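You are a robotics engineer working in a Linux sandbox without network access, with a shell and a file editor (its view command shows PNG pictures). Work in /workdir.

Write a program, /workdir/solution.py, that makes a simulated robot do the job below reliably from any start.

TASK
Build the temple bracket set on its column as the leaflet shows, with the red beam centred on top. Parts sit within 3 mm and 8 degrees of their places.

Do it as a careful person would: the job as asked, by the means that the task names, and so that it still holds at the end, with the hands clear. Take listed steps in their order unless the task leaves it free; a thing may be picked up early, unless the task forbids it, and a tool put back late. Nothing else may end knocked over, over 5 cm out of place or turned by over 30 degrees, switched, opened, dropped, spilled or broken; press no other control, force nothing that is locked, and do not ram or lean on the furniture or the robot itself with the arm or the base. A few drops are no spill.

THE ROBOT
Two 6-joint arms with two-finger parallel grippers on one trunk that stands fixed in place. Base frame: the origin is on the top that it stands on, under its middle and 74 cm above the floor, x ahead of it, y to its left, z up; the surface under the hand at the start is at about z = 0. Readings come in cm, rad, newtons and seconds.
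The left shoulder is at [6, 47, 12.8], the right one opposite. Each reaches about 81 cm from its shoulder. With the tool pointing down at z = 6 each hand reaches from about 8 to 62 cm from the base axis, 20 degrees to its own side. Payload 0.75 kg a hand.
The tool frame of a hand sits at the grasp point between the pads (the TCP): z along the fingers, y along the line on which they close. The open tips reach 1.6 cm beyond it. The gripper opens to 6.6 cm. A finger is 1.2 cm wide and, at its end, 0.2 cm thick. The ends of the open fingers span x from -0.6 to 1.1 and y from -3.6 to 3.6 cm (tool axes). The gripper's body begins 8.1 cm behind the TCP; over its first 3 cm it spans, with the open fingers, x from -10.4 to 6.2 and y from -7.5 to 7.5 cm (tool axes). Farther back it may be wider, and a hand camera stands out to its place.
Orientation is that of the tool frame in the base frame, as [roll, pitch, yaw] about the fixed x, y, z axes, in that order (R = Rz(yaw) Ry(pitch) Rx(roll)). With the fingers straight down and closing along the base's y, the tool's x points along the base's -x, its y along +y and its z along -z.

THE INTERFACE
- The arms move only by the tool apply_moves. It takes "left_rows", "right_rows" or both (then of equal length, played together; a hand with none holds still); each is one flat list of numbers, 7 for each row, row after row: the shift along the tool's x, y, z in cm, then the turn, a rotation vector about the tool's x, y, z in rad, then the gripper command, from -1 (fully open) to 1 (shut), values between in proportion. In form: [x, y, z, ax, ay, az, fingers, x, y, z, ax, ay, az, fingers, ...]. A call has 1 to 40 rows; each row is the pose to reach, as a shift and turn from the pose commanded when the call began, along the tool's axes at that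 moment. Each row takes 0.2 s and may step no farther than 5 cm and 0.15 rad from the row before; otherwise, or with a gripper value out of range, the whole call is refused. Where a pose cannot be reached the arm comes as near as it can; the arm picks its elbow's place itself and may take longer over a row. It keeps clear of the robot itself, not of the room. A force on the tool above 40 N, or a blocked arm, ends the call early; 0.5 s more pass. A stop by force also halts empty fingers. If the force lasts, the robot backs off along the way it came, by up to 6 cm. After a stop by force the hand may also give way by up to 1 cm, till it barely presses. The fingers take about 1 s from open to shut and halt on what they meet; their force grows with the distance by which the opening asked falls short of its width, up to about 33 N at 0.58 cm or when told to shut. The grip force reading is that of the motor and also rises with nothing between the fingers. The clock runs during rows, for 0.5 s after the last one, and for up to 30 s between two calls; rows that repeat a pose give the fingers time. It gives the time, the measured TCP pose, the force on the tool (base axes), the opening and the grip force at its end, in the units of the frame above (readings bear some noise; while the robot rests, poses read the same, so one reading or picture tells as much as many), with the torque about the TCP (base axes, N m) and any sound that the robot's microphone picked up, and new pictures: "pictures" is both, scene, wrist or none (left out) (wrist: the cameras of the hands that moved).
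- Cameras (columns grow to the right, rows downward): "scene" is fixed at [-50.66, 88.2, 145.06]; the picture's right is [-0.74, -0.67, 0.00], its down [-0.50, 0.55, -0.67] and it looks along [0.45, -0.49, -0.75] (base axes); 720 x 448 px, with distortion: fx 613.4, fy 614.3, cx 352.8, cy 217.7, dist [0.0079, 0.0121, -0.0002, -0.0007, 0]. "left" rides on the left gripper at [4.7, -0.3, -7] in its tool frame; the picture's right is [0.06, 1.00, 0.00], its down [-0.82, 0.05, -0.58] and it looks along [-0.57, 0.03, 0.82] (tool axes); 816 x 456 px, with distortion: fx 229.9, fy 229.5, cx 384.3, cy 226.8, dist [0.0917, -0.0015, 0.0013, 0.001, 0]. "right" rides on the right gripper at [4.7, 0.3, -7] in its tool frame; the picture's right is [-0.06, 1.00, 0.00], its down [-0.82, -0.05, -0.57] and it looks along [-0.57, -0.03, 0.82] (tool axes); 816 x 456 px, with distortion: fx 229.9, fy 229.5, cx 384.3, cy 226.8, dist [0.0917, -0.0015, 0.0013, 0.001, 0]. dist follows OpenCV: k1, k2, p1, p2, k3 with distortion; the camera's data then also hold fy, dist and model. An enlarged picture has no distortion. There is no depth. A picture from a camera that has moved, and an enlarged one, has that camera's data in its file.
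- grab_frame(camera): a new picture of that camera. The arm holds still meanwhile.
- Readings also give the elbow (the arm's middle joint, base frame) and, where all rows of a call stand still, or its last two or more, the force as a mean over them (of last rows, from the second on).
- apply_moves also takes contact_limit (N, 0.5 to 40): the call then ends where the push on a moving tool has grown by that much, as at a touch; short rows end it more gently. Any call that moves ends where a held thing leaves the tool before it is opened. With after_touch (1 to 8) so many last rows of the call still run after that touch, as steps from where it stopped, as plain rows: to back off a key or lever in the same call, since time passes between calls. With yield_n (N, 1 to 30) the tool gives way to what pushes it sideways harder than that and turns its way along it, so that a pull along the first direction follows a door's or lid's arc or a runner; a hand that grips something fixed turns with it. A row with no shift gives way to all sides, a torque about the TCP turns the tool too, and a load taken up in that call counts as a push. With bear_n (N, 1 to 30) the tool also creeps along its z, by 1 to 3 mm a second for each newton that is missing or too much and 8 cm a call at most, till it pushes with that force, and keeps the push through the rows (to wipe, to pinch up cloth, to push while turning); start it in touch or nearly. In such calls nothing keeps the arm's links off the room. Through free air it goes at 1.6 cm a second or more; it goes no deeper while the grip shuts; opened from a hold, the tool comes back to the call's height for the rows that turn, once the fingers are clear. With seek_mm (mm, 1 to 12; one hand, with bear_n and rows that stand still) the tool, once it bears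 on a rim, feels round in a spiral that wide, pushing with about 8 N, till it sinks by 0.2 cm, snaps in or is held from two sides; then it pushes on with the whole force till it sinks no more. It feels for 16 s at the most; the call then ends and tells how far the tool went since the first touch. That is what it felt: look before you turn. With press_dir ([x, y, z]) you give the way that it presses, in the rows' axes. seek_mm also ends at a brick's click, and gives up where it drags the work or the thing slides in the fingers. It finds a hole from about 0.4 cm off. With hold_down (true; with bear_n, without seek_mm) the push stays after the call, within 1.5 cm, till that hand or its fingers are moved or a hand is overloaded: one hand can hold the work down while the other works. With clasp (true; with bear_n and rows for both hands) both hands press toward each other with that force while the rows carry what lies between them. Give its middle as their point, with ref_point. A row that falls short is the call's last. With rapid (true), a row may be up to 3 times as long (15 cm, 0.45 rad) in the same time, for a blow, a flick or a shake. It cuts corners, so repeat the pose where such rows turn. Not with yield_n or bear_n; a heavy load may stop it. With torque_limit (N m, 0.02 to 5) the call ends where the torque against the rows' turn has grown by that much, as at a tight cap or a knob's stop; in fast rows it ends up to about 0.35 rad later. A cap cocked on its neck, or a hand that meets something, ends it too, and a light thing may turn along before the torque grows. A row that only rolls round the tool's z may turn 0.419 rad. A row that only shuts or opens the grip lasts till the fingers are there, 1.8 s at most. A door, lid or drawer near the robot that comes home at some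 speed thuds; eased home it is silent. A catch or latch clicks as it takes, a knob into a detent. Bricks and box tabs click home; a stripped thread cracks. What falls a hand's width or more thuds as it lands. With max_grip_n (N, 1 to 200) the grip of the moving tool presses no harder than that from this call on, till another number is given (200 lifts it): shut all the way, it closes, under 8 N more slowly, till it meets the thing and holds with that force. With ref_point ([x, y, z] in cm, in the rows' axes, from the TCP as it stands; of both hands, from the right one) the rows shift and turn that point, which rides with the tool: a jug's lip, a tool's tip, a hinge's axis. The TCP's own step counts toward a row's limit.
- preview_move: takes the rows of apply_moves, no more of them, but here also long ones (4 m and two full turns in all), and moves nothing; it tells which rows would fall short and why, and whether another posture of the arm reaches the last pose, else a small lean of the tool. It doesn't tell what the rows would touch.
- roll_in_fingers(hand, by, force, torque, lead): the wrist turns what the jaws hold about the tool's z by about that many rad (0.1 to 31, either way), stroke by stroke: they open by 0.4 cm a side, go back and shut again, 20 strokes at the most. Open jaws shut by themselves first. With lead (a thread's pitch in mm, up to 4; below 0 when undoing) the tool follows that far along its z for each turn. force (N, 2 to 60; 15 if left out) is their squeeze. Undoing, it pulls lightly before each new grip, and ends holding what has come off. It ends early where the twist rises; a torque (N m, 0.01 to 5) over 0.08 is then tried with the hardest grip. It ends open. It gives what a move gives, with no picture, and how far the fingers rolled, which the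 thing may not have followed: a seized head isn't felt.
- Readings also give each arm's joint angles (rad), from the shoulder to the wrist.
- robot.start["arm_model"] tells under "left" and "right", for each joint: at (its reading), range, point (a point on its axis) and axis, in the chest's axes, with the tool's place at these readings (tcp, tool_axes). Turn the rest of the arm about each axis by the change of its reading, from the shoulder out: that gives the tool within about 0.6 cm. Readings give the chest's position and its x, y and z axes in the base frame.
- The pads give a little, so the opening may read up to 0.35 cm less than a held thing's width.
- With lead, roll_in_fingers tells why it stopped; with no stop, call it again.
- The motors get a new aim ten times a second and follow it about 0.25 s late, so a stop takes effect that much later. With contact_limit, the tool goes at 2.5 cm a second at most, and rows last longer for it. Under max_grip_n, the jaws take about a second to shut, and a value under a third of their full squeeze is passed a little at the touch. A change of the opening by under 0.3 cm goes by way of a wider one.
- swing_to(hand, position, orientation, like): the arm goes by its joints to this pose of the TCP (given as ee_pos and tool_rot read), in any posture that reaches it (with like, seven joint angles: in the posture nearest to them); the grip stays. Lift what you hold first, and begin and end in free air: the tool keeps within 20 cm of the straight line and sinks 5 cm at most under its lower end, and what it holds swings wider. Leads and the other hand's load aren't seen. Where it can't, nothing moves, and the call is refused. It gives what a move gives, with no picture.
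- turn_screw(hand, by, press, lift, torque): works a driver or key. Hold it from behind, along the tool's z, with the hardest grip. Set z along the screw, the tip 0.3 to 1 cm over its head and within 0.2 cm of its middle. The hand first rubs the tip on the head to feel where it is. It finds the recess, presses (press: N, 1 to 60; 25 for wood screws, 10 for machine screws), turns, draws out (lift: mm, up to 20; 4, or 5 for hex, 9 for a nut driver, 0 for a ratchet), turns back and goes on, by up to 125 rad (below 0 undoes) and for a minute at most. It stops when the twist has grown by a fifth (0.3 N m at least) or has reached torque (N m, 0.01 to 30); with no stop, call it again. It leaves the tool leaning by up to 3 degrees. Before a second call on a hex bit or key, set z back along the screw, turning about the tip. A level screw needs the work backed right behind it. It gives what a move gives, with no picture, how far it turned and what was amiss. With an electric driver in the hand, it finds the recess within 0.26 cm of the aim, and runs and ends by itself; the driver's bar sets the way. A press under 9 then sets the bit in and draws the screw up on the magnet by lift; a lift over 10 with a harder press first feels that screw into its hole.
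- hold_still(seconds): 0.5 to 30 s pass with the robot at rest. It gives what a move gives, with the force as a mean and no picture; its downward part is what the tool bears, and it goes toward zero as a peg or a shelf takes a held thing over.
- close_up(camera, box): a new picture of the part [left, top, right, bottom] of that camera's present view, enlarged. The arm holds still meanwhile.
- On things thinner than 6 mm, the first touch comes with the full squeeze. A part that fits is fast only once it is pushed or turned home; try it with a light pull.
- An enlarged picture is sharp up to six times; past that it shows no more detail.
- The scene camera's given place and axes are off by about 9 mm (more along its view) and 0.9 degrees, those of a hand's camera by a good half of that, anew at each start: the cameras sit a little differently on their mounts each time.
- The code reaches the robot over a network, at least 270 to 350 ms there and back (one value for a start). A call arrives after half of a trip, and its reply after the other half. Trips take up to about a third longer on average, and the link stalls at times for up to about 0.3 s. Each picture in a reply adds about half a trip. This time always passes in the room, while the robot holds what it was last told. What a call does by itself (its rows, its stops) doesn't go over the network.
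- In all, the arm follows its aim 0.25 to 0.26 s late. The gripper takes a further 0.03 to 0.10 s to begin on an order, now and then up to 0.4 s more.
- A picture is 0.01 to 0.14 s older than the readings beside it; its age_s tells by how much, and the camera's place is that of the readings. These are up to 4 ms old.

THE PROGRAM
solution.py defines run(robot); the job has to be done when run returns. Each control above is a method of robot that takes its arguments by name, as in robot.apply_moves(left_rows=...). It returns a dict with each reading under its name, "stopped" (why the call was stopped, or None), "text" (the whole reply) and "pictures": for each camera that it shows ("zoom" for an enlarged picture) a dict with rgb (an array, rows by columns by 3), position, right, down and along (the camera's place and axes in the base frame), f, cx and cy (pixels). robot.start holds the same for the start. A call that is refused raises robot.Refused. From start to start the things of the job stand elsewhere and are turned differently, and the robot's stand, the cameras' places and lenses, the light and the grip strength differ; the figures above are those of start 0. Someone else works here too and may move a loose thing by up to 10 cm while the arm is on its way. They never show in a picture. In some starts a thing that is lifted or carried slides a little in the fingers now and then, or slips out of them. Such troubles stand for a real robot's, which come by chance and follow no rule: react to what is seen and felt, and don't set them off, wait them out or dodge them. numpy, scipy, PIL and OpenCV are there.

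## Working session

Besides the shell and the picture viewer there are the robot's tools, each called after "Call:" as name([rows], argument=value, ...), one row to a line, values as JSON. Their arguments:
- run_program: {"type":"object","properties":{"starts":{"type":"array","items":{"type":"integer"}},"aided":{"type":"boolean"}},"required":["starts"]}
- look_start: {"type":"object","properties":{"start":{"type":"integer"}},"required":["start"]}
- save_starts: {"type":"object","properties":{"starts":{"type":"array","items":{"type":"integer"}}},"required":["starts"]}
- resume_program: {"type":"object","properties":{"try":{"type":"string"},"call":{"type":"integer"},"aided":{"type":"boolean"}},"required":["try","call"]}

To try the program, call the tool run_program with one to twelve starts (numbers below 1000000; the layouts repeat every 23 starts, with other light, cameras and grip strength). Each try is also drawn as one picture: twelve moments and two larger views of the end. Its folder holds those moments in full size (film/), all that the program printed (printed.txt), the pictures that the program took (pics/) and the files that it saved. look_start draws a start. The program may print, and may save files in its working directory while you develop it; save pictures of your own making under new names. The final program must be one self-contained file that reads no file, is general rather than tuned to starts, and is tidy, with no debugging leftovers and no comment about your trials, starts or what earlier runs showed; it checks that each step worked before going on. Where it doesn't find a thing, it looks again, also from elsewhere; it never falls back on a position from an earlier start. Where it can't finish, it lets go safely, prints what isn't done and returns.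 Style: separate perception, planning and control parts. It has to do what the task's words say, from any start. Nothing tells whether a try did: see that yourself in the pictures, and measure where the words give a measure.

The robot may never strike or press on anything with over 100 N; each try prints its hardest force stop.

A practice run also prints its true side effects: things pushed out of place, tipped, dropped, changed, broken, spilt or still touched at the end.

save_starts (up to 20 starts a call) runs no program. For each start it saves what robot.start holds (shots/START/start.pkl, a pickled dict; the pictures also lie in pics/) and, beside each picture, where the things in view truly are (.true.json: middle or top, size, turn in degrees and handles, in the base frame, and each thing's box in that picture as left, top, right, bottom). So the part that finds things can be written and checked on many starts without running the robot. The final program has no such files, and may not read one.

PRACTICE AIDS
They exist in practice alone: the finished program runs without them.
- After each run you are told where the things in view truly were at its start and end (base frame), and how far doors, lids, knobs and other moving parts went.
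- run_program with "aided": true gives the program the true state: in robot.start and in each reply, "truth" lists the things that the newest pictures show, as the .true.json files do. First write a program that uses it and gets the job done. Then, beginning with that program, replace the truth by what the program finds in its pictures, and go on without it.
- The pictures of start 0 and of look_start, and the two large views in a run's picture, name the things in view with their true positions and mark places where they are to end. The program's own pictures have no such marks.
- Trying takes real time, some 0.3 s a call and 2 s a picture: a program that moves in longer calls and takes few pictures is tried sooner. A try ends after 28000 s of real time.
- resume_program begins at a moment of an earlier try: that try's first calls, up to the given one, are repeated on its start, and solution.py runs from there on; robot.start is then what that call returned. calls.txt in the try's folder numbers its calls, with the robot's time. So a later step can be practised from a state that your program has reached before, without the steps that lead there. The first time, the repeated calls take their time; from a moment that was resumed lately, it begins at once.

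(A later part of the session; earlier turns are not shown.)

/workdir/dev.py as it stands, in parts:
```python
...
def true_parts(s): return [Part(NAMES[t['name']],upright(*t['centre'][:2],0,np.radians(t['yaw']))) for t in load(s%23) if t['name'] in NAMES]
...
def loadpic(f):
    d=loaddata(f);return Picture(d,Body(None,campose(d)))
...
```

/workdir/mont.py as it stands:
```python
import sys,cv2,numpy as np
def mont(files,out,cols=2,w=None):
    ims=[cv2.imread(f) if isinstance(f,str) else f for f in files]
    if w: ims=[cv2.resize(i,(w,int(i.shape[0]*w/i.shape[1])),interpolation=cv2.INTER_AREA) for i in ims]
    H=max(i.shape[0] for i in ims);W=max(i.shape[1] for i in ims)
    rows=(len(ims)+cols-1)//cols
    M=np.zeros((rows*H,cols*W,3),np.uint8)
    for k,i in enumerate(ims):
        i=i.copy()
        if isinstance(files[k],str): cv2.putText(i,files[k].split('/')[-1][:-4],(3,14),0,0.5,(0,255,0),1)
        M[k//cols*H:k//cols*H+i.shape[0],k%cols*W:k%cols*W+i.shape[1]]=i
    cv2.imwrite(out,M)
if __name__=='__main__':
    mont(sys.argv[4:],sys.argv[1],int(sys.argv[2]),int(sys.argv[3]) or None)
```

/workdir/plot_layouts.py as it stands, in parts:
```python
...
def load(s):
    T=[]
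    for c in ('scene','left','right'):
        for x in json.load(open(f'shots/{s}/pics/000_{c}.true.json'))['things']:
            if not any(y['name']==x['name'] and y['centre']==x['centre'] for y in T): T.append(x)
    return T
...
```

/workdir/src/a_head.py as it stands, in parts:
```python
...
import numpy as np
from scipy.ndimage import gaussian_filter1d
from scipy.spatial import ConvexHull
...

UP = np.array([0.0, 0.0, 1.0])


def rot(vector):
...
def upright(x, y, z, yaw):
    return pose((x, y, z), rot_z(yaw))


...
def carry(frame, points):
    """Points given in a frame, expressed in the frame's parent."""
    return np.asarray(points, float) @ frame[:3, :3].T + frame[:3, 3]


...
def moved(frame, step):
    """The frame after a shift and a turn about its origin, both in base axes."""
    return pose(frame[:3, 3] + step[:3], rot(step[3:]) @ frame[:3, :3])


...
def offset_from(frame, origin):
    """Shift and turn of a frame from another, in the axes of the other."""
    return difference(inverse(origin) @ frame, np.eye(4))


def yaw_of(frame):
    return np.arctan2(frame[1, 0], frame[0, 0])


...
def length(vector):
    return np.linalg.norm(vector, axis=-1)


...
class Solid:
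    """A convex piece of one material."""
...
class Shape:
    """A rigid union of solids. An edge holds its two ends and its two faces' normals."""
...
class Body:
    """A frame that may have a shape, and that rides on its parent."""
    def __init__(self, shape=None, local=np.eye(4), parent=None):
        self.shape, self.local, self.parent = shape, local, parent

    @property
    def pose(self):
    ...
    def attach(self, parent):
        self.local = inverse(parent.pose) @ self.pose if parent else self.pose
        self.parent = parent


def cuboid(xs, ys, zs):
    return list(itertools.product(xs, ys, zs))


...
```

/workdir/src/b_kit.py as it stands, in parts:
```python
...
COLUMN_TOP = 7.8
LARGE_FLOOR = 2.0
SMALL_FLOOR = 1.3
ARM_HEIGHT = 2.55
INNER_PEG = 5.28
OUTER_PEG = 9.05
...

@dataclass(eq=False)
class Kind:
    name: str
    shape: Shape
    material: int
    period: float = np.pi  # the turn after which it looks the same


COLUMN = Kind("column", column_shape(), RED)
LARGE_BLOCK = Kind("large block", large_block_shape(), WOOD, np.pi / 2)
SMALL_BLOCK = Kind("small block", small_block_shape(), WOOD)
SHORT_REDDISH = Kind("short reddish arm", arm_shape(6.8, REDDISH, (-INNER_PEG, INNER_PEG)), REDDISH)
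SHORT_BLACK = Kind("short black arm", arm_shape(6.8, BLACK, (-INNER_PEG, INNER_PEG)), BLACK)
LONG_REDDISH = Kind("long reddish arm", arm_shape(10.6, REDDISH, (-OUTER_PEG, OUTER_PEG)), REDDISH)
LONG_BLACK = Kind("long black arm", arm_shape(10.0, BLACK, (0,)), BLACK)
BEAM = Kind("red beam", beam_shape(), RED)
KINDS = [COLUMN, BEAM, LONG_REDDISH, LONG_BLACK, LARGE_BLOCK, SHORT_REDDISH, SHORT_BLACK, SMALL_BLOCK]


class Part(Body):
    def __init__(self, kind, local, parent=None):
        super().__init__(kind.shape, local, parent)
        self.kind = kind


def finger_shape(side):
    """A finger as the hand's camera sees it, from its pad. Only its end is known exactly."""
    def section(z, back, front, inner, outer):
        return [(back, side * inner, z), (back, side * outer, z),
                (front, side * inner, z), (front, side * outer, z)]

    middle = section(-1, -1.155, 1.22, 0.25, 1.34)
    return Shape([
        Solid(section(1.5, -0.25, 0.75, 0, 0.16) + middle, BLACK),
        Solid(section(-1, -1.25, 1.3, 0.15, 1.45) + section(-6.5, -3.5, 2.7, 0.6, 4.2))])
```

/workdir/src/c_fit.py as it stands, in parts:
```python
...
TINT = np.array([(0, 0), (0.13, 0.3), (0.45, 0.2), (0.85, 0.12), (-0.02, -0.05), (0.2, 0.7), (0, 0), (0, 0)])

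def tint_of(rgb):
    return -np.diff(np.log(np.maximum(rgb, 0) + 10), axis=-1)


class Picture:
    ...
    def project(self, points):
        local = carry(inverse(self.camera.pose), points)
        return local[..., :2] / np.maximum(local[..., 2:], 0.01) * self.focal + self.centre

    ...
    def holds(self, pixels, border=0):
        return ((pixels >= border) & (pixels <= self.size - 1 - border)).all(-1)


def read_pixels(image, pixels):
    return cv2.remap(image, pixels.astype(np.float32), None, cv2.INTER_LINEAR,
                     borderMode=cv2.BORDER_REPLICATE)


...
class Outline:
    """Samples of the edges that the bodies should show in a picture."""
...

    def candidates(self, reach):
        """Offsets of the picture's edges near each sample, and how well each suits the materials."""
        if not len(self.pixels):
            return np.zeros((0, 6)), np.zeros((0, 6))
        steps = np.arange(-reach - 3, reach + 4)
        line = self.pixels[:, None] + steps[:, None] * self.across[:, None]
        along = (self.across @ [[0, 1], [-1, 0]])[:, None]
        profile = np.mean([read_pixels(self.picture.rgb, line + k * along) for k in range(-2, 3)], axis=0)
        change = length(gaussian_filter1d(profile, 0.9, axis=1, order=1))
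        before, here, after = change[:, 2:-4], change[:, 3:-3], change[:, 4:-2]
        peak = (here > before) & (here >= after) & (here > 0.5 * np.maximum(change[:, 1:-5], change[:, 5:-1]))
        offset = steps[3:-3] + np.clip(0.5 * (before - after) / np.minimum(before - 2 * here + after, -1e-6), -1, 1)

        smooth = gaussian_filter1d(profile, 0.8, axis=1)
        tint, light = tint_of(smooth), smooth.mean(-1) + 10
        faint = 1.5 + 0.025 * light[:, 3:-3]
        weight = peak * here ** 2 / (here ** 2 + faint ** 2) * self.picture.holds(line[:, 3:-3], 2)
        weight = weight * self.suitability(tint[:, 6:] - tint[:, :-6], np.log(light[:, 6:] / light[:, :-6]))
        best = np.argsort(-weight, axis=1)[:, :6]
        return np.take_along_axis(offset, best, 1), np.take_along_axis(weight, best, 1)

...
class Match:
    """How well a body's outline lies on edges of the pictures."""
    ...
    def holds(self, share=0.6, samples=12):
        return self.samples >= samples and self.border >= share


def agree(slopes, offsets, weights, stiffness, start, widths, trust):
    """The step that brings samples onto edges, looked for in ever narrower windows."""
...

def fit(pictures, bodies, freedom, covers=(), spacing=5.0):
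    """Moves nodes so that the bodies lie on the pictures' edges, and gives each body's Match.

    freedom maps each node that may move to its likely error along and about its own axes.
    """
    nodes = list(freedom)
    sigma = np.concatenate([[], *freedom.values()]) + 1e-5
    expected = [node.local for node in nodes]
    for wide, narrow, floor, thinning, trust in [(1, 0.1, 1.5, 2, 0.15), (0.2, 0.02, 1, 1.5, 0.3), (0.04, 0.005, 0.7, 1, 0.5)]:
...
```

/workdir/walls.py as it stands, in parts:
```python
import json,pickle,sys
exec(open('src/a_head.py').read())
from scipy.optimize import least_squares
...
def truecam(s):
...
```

```bash
cd /workdir && df -h . | tail -1 && python3 - <<'E'
import re
p='src/a_head.py';s=open(p).read()
s=s.replace('''        self.shape, self.local, self.parent = shape, local, parent
''','''        self.shape, self.local, self.parent = shape, local, parent
        self.expected = None  # the local pose that fits are drawn to, if not the last one
''')
s=s.replace('''        self.parent = parent

''','''        self.parent, self.expected = parent, None

''')
open(p,'w').write(s)
p='src/c_fit.py';s=open(p).read()
i=s.index('def fit(');s=s[:i]+'''def fit(pictures, bodies, freedom, covers=(), spacing=5.0, scatter=0.0):
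    """Moves nodes so that the bodies lie on the pictures' edges, and gives each body's Match.

    freedom maps each node that may move to its likely error along and about its own axes.
    With scatter, the search begins that many likely errors off, at random.
    """
    nodes = list(freedom)
    expected = [node.local if node.expected is None else node.expected for node in nodes]
    for node in nodes:
        node.local = node.local @ moved(np.eye(4), scatter * RANDOM.normal(size=6) * freedom[node])
    blooms = len(pictures) * len(TINT)
    sigma = np.concatenate([*freedom.values(), np.full(blooms, BLOOM)]) + 1e-5
    for wide, narrow, floor, thinning, trust in ROUNDS:
        outlines = [Outline(picture, bodies, spacing * thinning, covers) for picture in pictures]
        slopes = np.c_[np.concatenate([outline.slopes(nodes) for outline in outlines]),
                       block_diag(*(outline.bloom_slopes() for outline in outlines))]
        spread = np.minimum(length(slopes * sigma), 40)
        reach = int(min(2.5 * wide * spread.max(initial=0) + 5, 70))
        offsets, weights = map(np.concatenate, zip(*(outline.candidates(reach) for outline in outlines)))
        contrast = np.concatenate([outline.contrast for outline in outlines])
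        usable = weights * (contrast | (spread * wide < 4))[:, None]
        start = np.concatenate([*(offset_from(node.local, old) for node, old in zip(nodes, expected)),
                                np.zeros(blooms)])
        widths = np.hypot(floor, np.geomspace(wide, narrow, 10)[:, None] * spread)
        step = agree(slopes, offsets, usable, sigma ** -2, start, widths, trust)
        for node, own in zip(nodes, step[:-blooms].reshape(-1, 6)):
            node.local = node.local @ moved(np.eye(4), own)

    strength = (weights * (np.abs(offsets - (slopes @ step)[:, None]) < 1.5)).max(1)
    owner = np.concatenate([outline.owner for outline in outlines])
    matches = {}
    for index, body in enumerate(bodies):
        border, folds = strength[(owner == index) & contrast], strength[(owner == index) & ~contrast]
        matches[body] = Match(len(border), (border > 0.15).sum() / max(len(border), 1),
                              folds.sum() / (len(folds) + 2))
    return matches


def overall(matches):
    """The Match of several bodies together."""
    counts = np.array([match.samples for match in matches])
    shares = counts / max(counts.sum(), 1)
    return Match(counts.sum(), shares @ [match.border for match in matches],
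                 shares @ [match.folds for match in matches])


def best_fit(pictures, bodies, freedom, covers=(), tries=6, enough=0.88):
    """Fits from several beginnings, until one is good enough, and keeps the best."""
    beginning = {node: node.local for node in freedom}
    results = []
    for attempt in range(tries):
        restore(beginning)
        matches = fit(pictures, bodies, freedom, covers, scatter=1.2 * (attempt > 0))
        total = overall(matches.values())
        merit = total.border * total.samples / (total.samples + 5)
        results.append((merit + 0.2 * total.folds, matches, {node: node.local for node in freedom}))
        if merit >= enough:
            break
    _, matches, poses = max(results, key=lambda result: result[0])
    restore(poses)
    return matches


def restore(poses):
    for node, local in poses.items():
        node.local = local


'''
s=s.replace('''

def tint_of(''','''BLOOM = 0.3  # pixels by which a material may seem to spread over its neighbours

# A fit's rounds: first and last window (in likely errors), least window (in pixels),
# thinning of the samples, and the weight of one sample.
ROUNDS = [(1, 0.1, 1.5, 2, 0.15), (0.2, 0.02, 1, 1.5, 0.3), (0.04, 0.005, 0.7, 1, 0.5)]


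def tint_of(''')
s=s.replace('''    def candidates(self''','''    def bloom_slopes(self):
        each = np.eye(len(TINT))
        return each[self.sides[0]] - each[self.sides[1]]

    def candidates(self''')
open(p,'w').write(s)
p='src/a_head.py';s=open(p).read()
s=s.replace('from scipy.ndimage','from scipy.linalg import block_diag\nfrom scipy.ndimage').replace('''UP = np.array([0.0, 0.0, 1.0])
''','''UP = np.array([0.0, 0.0, 1.0])
RANDOM = np.random.default_rng(0)
''')
open(p,'w').write(s)
p='src/b_kit.py';s=open(p).read()
s=s.replace('''def finger_shape(side):''','''@dataclass(eq=False)
class Step:
    """One part of the leaflet. Steps refer to each other by their numbers; the column is 0."""
    kind: Kind
    place: np.ndarray  # in the column's frame
    base: int  # the step whose part it moves with
    entry: float  # height over its place at which it begins to engage
    across: tuple = ()  # steps whose channels or notches must take it
    along: tuple = ()  # steps between which it must be centred lengthwise


def leaflet_steps():
    short = COLUMN_TOP + LARGE_FLOOR
    lower = short + ARM_HEIGHT
    long = lower + SMALL_FLOOR
    upper = long + ARM_HEIGHT
    cross = np.pi / 2
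    return [
        Step(COLUMN, np.eye(4), 0, 0),
        Step(LARGE_BLOCK, upright(0, 0, COLUMN_TOP, 0), 0, 1.2),
        Step(SHORT_REDDISH, upright(0, 0, short, 0), 1, 1.5),
        Step(SHORT_BLACK, upright(0, 0, short, cross), 1, 1.5, across=(1, 2), along=(2,)),
        Step(SMALL_BLOCK, upright(0, INNER_PEG, lower, cross), 3, 0.7),
        Step(SMALL_BLOCK, upright(0, -INNER_PEG, lower, cross), 3, 0.7),
        Step(SMALL_BLOCK, upright(INNER_PEG, 0, lower, 0), 2, 0.7),
        Step(SMALL_BLOCK, upright(-INNER_PEG, 0, lower, 0), 2, 0.7),
        Step(LONG_REDDISH, upright(0, 0, long, 0), 1, 1.0, across=(6, 7), along=(4, 5)),
        Step(LONG_BLACK, upright(0, 0, long, cross), 1, 1.3, across=(4, 5, 8, 8, 8), along=(8,)),
        Step(SMALL_BLOCK, upright(0, 0, upper, 0), 9, 0.7),
        Step(SMALL_BLOCK, upright(OUTER_PEG, 0, upper, 0), 8, 0.7),
        Step(SMALL_BLOCK, upright(-OUTER_PEG, 0, upper, 0), 8, 0.7),
        Step(BEAM, upright(0, 0, upper + SMALL_FLOOR, 0), 8, 1.0, across=(10, 11, 12), along=(0, 10))]


STEPS = leaflet_steps()


def finger_shape(side):''')
s+='''FINGERS = {side: finger_shape(side) for side in (-1, 1)}

# The hand behind the fingers: rail, wrist, camera bracket and camera.
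HAND_BOXES = [((-2, 2), (-7.6, 7.6), (-10.3, -7.3)), ((-3.6, 3), (-3, 3), (-22, -10.3)),
              ((-11.2, -3.6), (-2.2, 2.2), (-14.4, -10.4)), ((2, 6.3), (-1, 1), (-9.4, -7.2))]


'''
open(p,'w').write(s)
E
cat > src/e_room.py <<'E'
# ======================================================================
# Perception: the room
# ======================================================================

LEAFLET_WIDTH = 42


def block(xs, ys, zs):
    return Shape([Solid(cuboid(xs, ys, zs))])


def line_contrast(picture, axis, levels, span):
    """For level lines across an axis at several slants: the step in colour over each, all along it."""
    slants = np.radians(np.arange(-6, 6.1, 0.5))
    along = np.arange(*span, 1.0)
    image = np.log(cv2.GaussianBlur(picture.rgb, (0, 0), 0.8) + 10)
    steps = []
    for slant in slants:
        level = levels[:, None] + np.tan(slant) * (along - along.mean())
        points = np.stack(np.broadcast_arrays(*(level, along)[::1 - 2 * axis], 0.0), -1)
        beyond, before = (picture.project(points + shift * np.eye(3)[axis]) for shift in (0.5, -0.5))
        steps.append((read_pixels(image, beyond) - read_pixels(image, before)) * picture.holds(beyond)[..., None])
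    return slants, along, np.array(steps)


def find_wall(picture, axis, nearest, farthest, span):
    """The first wall between two levels of an axis. If none shows, it is taken to be at the nearest."""
    outward = np.sign(farthest - nearest)
    levels = np.arange(nearest, farthest, outward * CELL)
    slants, along, steps = line_contrast(picture, axis, levels, span)
    scores = np.minimum(length(steps), 0.25).mean(-1)
    best = scores.max(0)
    clear = (best == maximum_filter1d(best, 13)) & (best > max(0.7 * best.max(), 0.08))
    first = np.argmax(clear)
    slant = slants[scores[:, first].argmax()] * clear.any()
    foot = (levels[first], along.mean())[::1 - 2 * axis]
    facing = np.arctan2(outward * axis, outward * (1 - axis)) + (2 * axis - 1) * slant
    return Body(block((0, 30), (-150, 150), (-1, 150)), upright(*foot, 0, facing))


def find_leaflet(picture):
    """The leaflet's stand, from the bright edge at its foot."""
    levels = np.arange(44, 66, CELL)
    slants, along, steps = line_contrast(picture, 0, levels, (-70, 40))
    scores = uniform_filter1d(np.clip(steps.min(-1), 0, 0.35), LEAFLET_WIDTH, mode="constant")
    slant, level, middle = np.unravel_index(scores.argmax(), scores.shape)
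    x = levels[level] + np.tan(slants[slant]) * (along[middle] - along.mean())
    half = LEAFLET_WIDTH / 2 + 1
    stand = [(back, y, z) for back, z in [(0, 0), (16, 26.5), (19.5, 0)] for y in (-half, half)]
    return Body(Shape([Solid(stand)]), upright(x, along[middle] - 0.5, 0, -slants[slant]))


E
sed -i 's/^from scipy.ndimage import gaussian_filter1d/from scipy.ndimage import gaussian_filter1d, maximum_filter1d, uniform_filter1d/' src/a_head.py
cat > t_room.py <<'E'
from dev import *
from walls import truecam
R={}
for s in range(23):
    pic=loadpic(f'shots/{s}/pics/000_scene.png');pic.camera.local=truecam(s)[1];t=time.process_time()
    w=find_wall(pic,1,-55,-95,(20,70));b=find_wall(pic,0,66,95,(-55,40));l=find_leaflet(pic);R[s]=(w.local,b.local,l.local)
    T=[x for x in load(s) if x['name']=='leaflet']
    print(s,'wall %.1f %.1f back %.1f %.1f leaflet %.1f %.1f %.1f'%(w.local[1,3],np.degrees(yaw_of(w.local)),b.local[0,3],np.degrees(yaw_of(b.local)),*carry(l.local,[9.65,0,0])[:2],np.degrees(yaw_of(l.local))),T and (T[0]['centre'][:2],T[0]['yaw']+90),'%.2f'%(time.process_time()-t), 'gap %.1f'%(min(carry(p.pose,p.shape.corners)[:,1].min() for p in true_parts(s))-w.local[1,3]),len(true_parts(s)))
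pickle.dump(R,open('rooms.pkl','wb'))
E
python3 t_room.py
```

```text
/dev/vda        252G  1.7G   80G   3% /
0 wall -59.0 -90.0 back 74.8 0.0 leaflet 63.6 -11.8 -2.0 ([63.7, -13.5], 1.0) 0.11 gap 11.5 14
1 wall -56.5 -90.5 back 67.2 6.0 leaflet 62.7 -3.8 -1.5 ([62.7, -2.8], -3.0) 0.12 gap -0.9 14
2 wall -78.8 -90.5 back 69.5 1.0 leaflet 64.4 -31.3 1.0 [] 0.12 gap 3.8 14
3 wall -59.0 -90.5 back 75.5 0.5 leaflet 63.4 -7.0 3.0 [] 0.12 gap 9.3 14
4 wall -69.0 -90.0 back 74.2 -1.0 leaflet 63.3 -23.3 1.0 [] 0.11 gap 5.6 14
5 wall -59.0 -89.5 back 67.5 -6.0 leaflet 63.9 -10.6 -0.5 [] 0.10 gap 13.7 14
6 wall -59.0 -90.0 back 66.8 5.5 leaflet 64.1 -7.8 4.0 [] 0.12 gap 3.6 14
7 wall -64.0 -90.5 back 70.2 -6.0 leaflet 64.5 -19.2 1.5 [] 0.11 gap 4.8 14
8 wall -58.5 -89.5 back 74.5 -0.5 leaflet 64.5 -10.7 -1.0 ([64.2, -10.0], 0.0) 0.14 gap 3.9 14
9 wall -59.2 -92.0 back 66.2 5.0 leaflet 64.5 -19.1 -3.5 ([64.1, -18.1], -3.0) 0.12 gap 15.4 14
10 wall -59.0 -96.0 back 70.5 1.5 leaflet 59.2 -16.1 2.5 [] 0.12 gap 0.6 14
11 wall -58.8 -89.5 back 75.5 -0.5 leaflet 64.4 -10.4 0.5 [] 0.13 gap 2.6 14
12 wall -55.0 -92.0 back 67.0 5.5 leaflet 64.7 -11.5 0.0 [] 0.13 gap 0.7 14
13 wall -64.2 -89.5 back 76.0 2.5 leaflet 62.8 -19.1 2.5 [] 0.12 gap 4.6 14
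14 wall -58.8 -89.5 back 71.0 -6.0 leaflet 64.6 -14.2 2.0 [] 0.12 gap 4.1 14
15 wall -59.2 -90.5 back 75.5 0.0 leaflet 63.8 -7.4 0.5 ([63.4, -6.6], 0.0) 0.11 gap 10.4 14
16 wall -59.0 -90.0 back 69.8 0.5 leaflet 59.3 -11.2 1.5 [] 0.13 gap 5.8 14
17 wall -59.0 -90.0 back 69.5 0.0 leaflet 56.8 -13.1 2.5 [] 0.13 gap 14.1 14
18 wall -55.0 -90.5 back 66.0 4.5 leaflet 63.9 -4.8 4.0 [] 0.14 gap -0.9 14
19 wall -59.0 -90.5 back 75.2 -0.5 leaflet 64.4 -12.4 0.5 [] 0.12 gap 3.4 14
20 wall -59.0 -90.0 back 66.8 0.5 leaflet 64.6 -11.3 1.0 [] 0.11 gap 5.6 14
21 wall -58.8 -90.5 back 66.8 0.0 leaflet 64.6 -10.4 0.5 [] 0.11 gap 2.7 14
22 wall -64.2 -90.5 back 67.2 -5.5 leaflet 63.6 -13.4 0.5 [] 0.13 gap 4.1 14
```

```bash
cd /workdir && python3 - <<'E'
p='src/e_room.py';s=open(p).read()
s=s.replace('def line_contrast(picture, axis, levels, span):','def line_contrast(picture, axis, levels, span, slant):').replace('np.arange(-6, 6.1, 0.5)','np.arange(-slant, slant + 0.1, 0.5)')
s=s.replace('line_contrast(picture, axis, levels, span)\n','line_contrast(picture, axis, levels, span, 2.5)\n').replace('(-70, 40))','(-70, 40), 7)')
s=s.replace("scores = np.minimum(length(steps), 0.25).mean(-1)","scores = np.quantile(length(median_filter(steps, (1, 1, 11, 1))), 0.4, axis=-1)")
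s=s.replace("best > max(0.7 * best.max(), 0.08)","best > max(0.6 * best.max(), 0.06)")
s=s.replace("np.clip(steps.min(-1), 0, 0.35)","np.clip(steps.min(-1), 0, 0.7)")
open(p,'w').write(s)
E
sed -i 's/maximum_filter1d, uniform/maximum_filter1d, median_filter, uniform/' src/a_head.py; python3 t_room.py
```

```text
0 wall -59.0 -90.0 back 73.2 1.0 leaflet 63.9 -14.4 0.5 ([63.7, -13.5], 1.0) 0.22 gap 11.5 14
1 wall -63.5 -90.0 back 75.2 -2.5 leaflet 62.8 -3.0 -3.0 ([62.7, -2.8], -3.0) 0.21 gap 6.1 14
2 wall -78.8 -90.5 back 72.2 -2.0 leaflet 64.4 -30.5 0.0 [] 0.20 gap 3.8 14
3 wall -59.0 -90.5 back 77.5 2.5 leaflet 63.4 -7.2 1.5 [] 0.21 gap 9.3 14
4 wall -69.0 -90.0 back 75.2 0.0 leaflet 63.0 -23.3 1.0 [] 0.21 gap 5.6 14
5 wall -59.2 -90.0 back 66.0 -1.5 leaflet 64.1 -9.8 -1.5 [] 0.22 gap 13.9 14
6 wall -59.0 -89.5 back 72.0 0.5 leaflet 64.2 -8.0 3.0 [] 0.19 gap 3.6 14
7 wall -64.0 -91.0 back 73.8 1.0 leaflet 64.4 -18.4 0.5 [] 0.18 gap 4.8 14
8 wall -58.8 -90.0 back 75.2 -0.5 leaflet 64.4 -10.5 0.0 ([64.2, -10.0], 0.0) 0.17 gap 4.2 14
9 wall -59.2 -92.5 back 74.2 -1.0 leaflet 64.3 -19.0 -3.0 ([64.1, -18.1], -3.0) 0.19 gap 15.4 14
10 wall -63.8 -89.5 back 71.2 2.0 leaflet 59.2 -16.2 1.5 [] 0.20 gap 5.4 14
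11 wall -58.8 -90.0 back 77.5 2.5 leaflet 64.4 -10.6 -0.5 [] 0.19 gap 2.6 14
12 wall -55.0 -89.5 back 75.2 0.5 leaflet 64.7 -11.7 -1.0 [] 0.18 gap 0.7 14
13 wall -64.2 -90.0 back 76.0 2.5 leaflet 62.7 -18.2 1.5 [] 0.19 gap 4.6 14
14 wall -58.8 -89.5 back 75.2 1.5 leaflet 64.4 -13.5 0.0 [] 0.17 gap 4.1 14
15 wall -58.8 -89.0 back 75.8 0.0 leaflet 63.6 -7.5 0.0 ([63.4, -6.6], 0.0) 0.19 gap 9.9 14
16 wall -58.8 -89.5 back 68.0 1.5 leaflet 59.4 -10.4 0.5 [] 0.19 gap 5.5 14
17 wall -59.0 -90.0 back 68.8 -0.5 leaflet 56.8 -13.2 1.5 [] 0.19 gap 14.1 14
18 wall -55.0 -89.5 back 73.0 1.5 leaflet 64.0 -4.9 3.5 [] 0.18 gap -0.9 14
19 wall -59.0 -90.5 back 74.2 0.0 leaflet 64.2 -11.6 -0.5 [] 0.18 gap 3.4 14
20 wall -59.0 -90.5 back 66.0 0.0 leaflet 64.4 -10.5 0.0 [] 0.18 gap 5.6 14
21 wall -58.8 -90.0 back 66.8 -2.5 leaflet 64.4 -10.5 0.0 [] 0.18 gap 2.7 14
22 wall -64.0 -90.0 back 78.0 -0.5 leaflet 63.7 -13.6 -0.5 [] 0.17 gap 3.8 14
```

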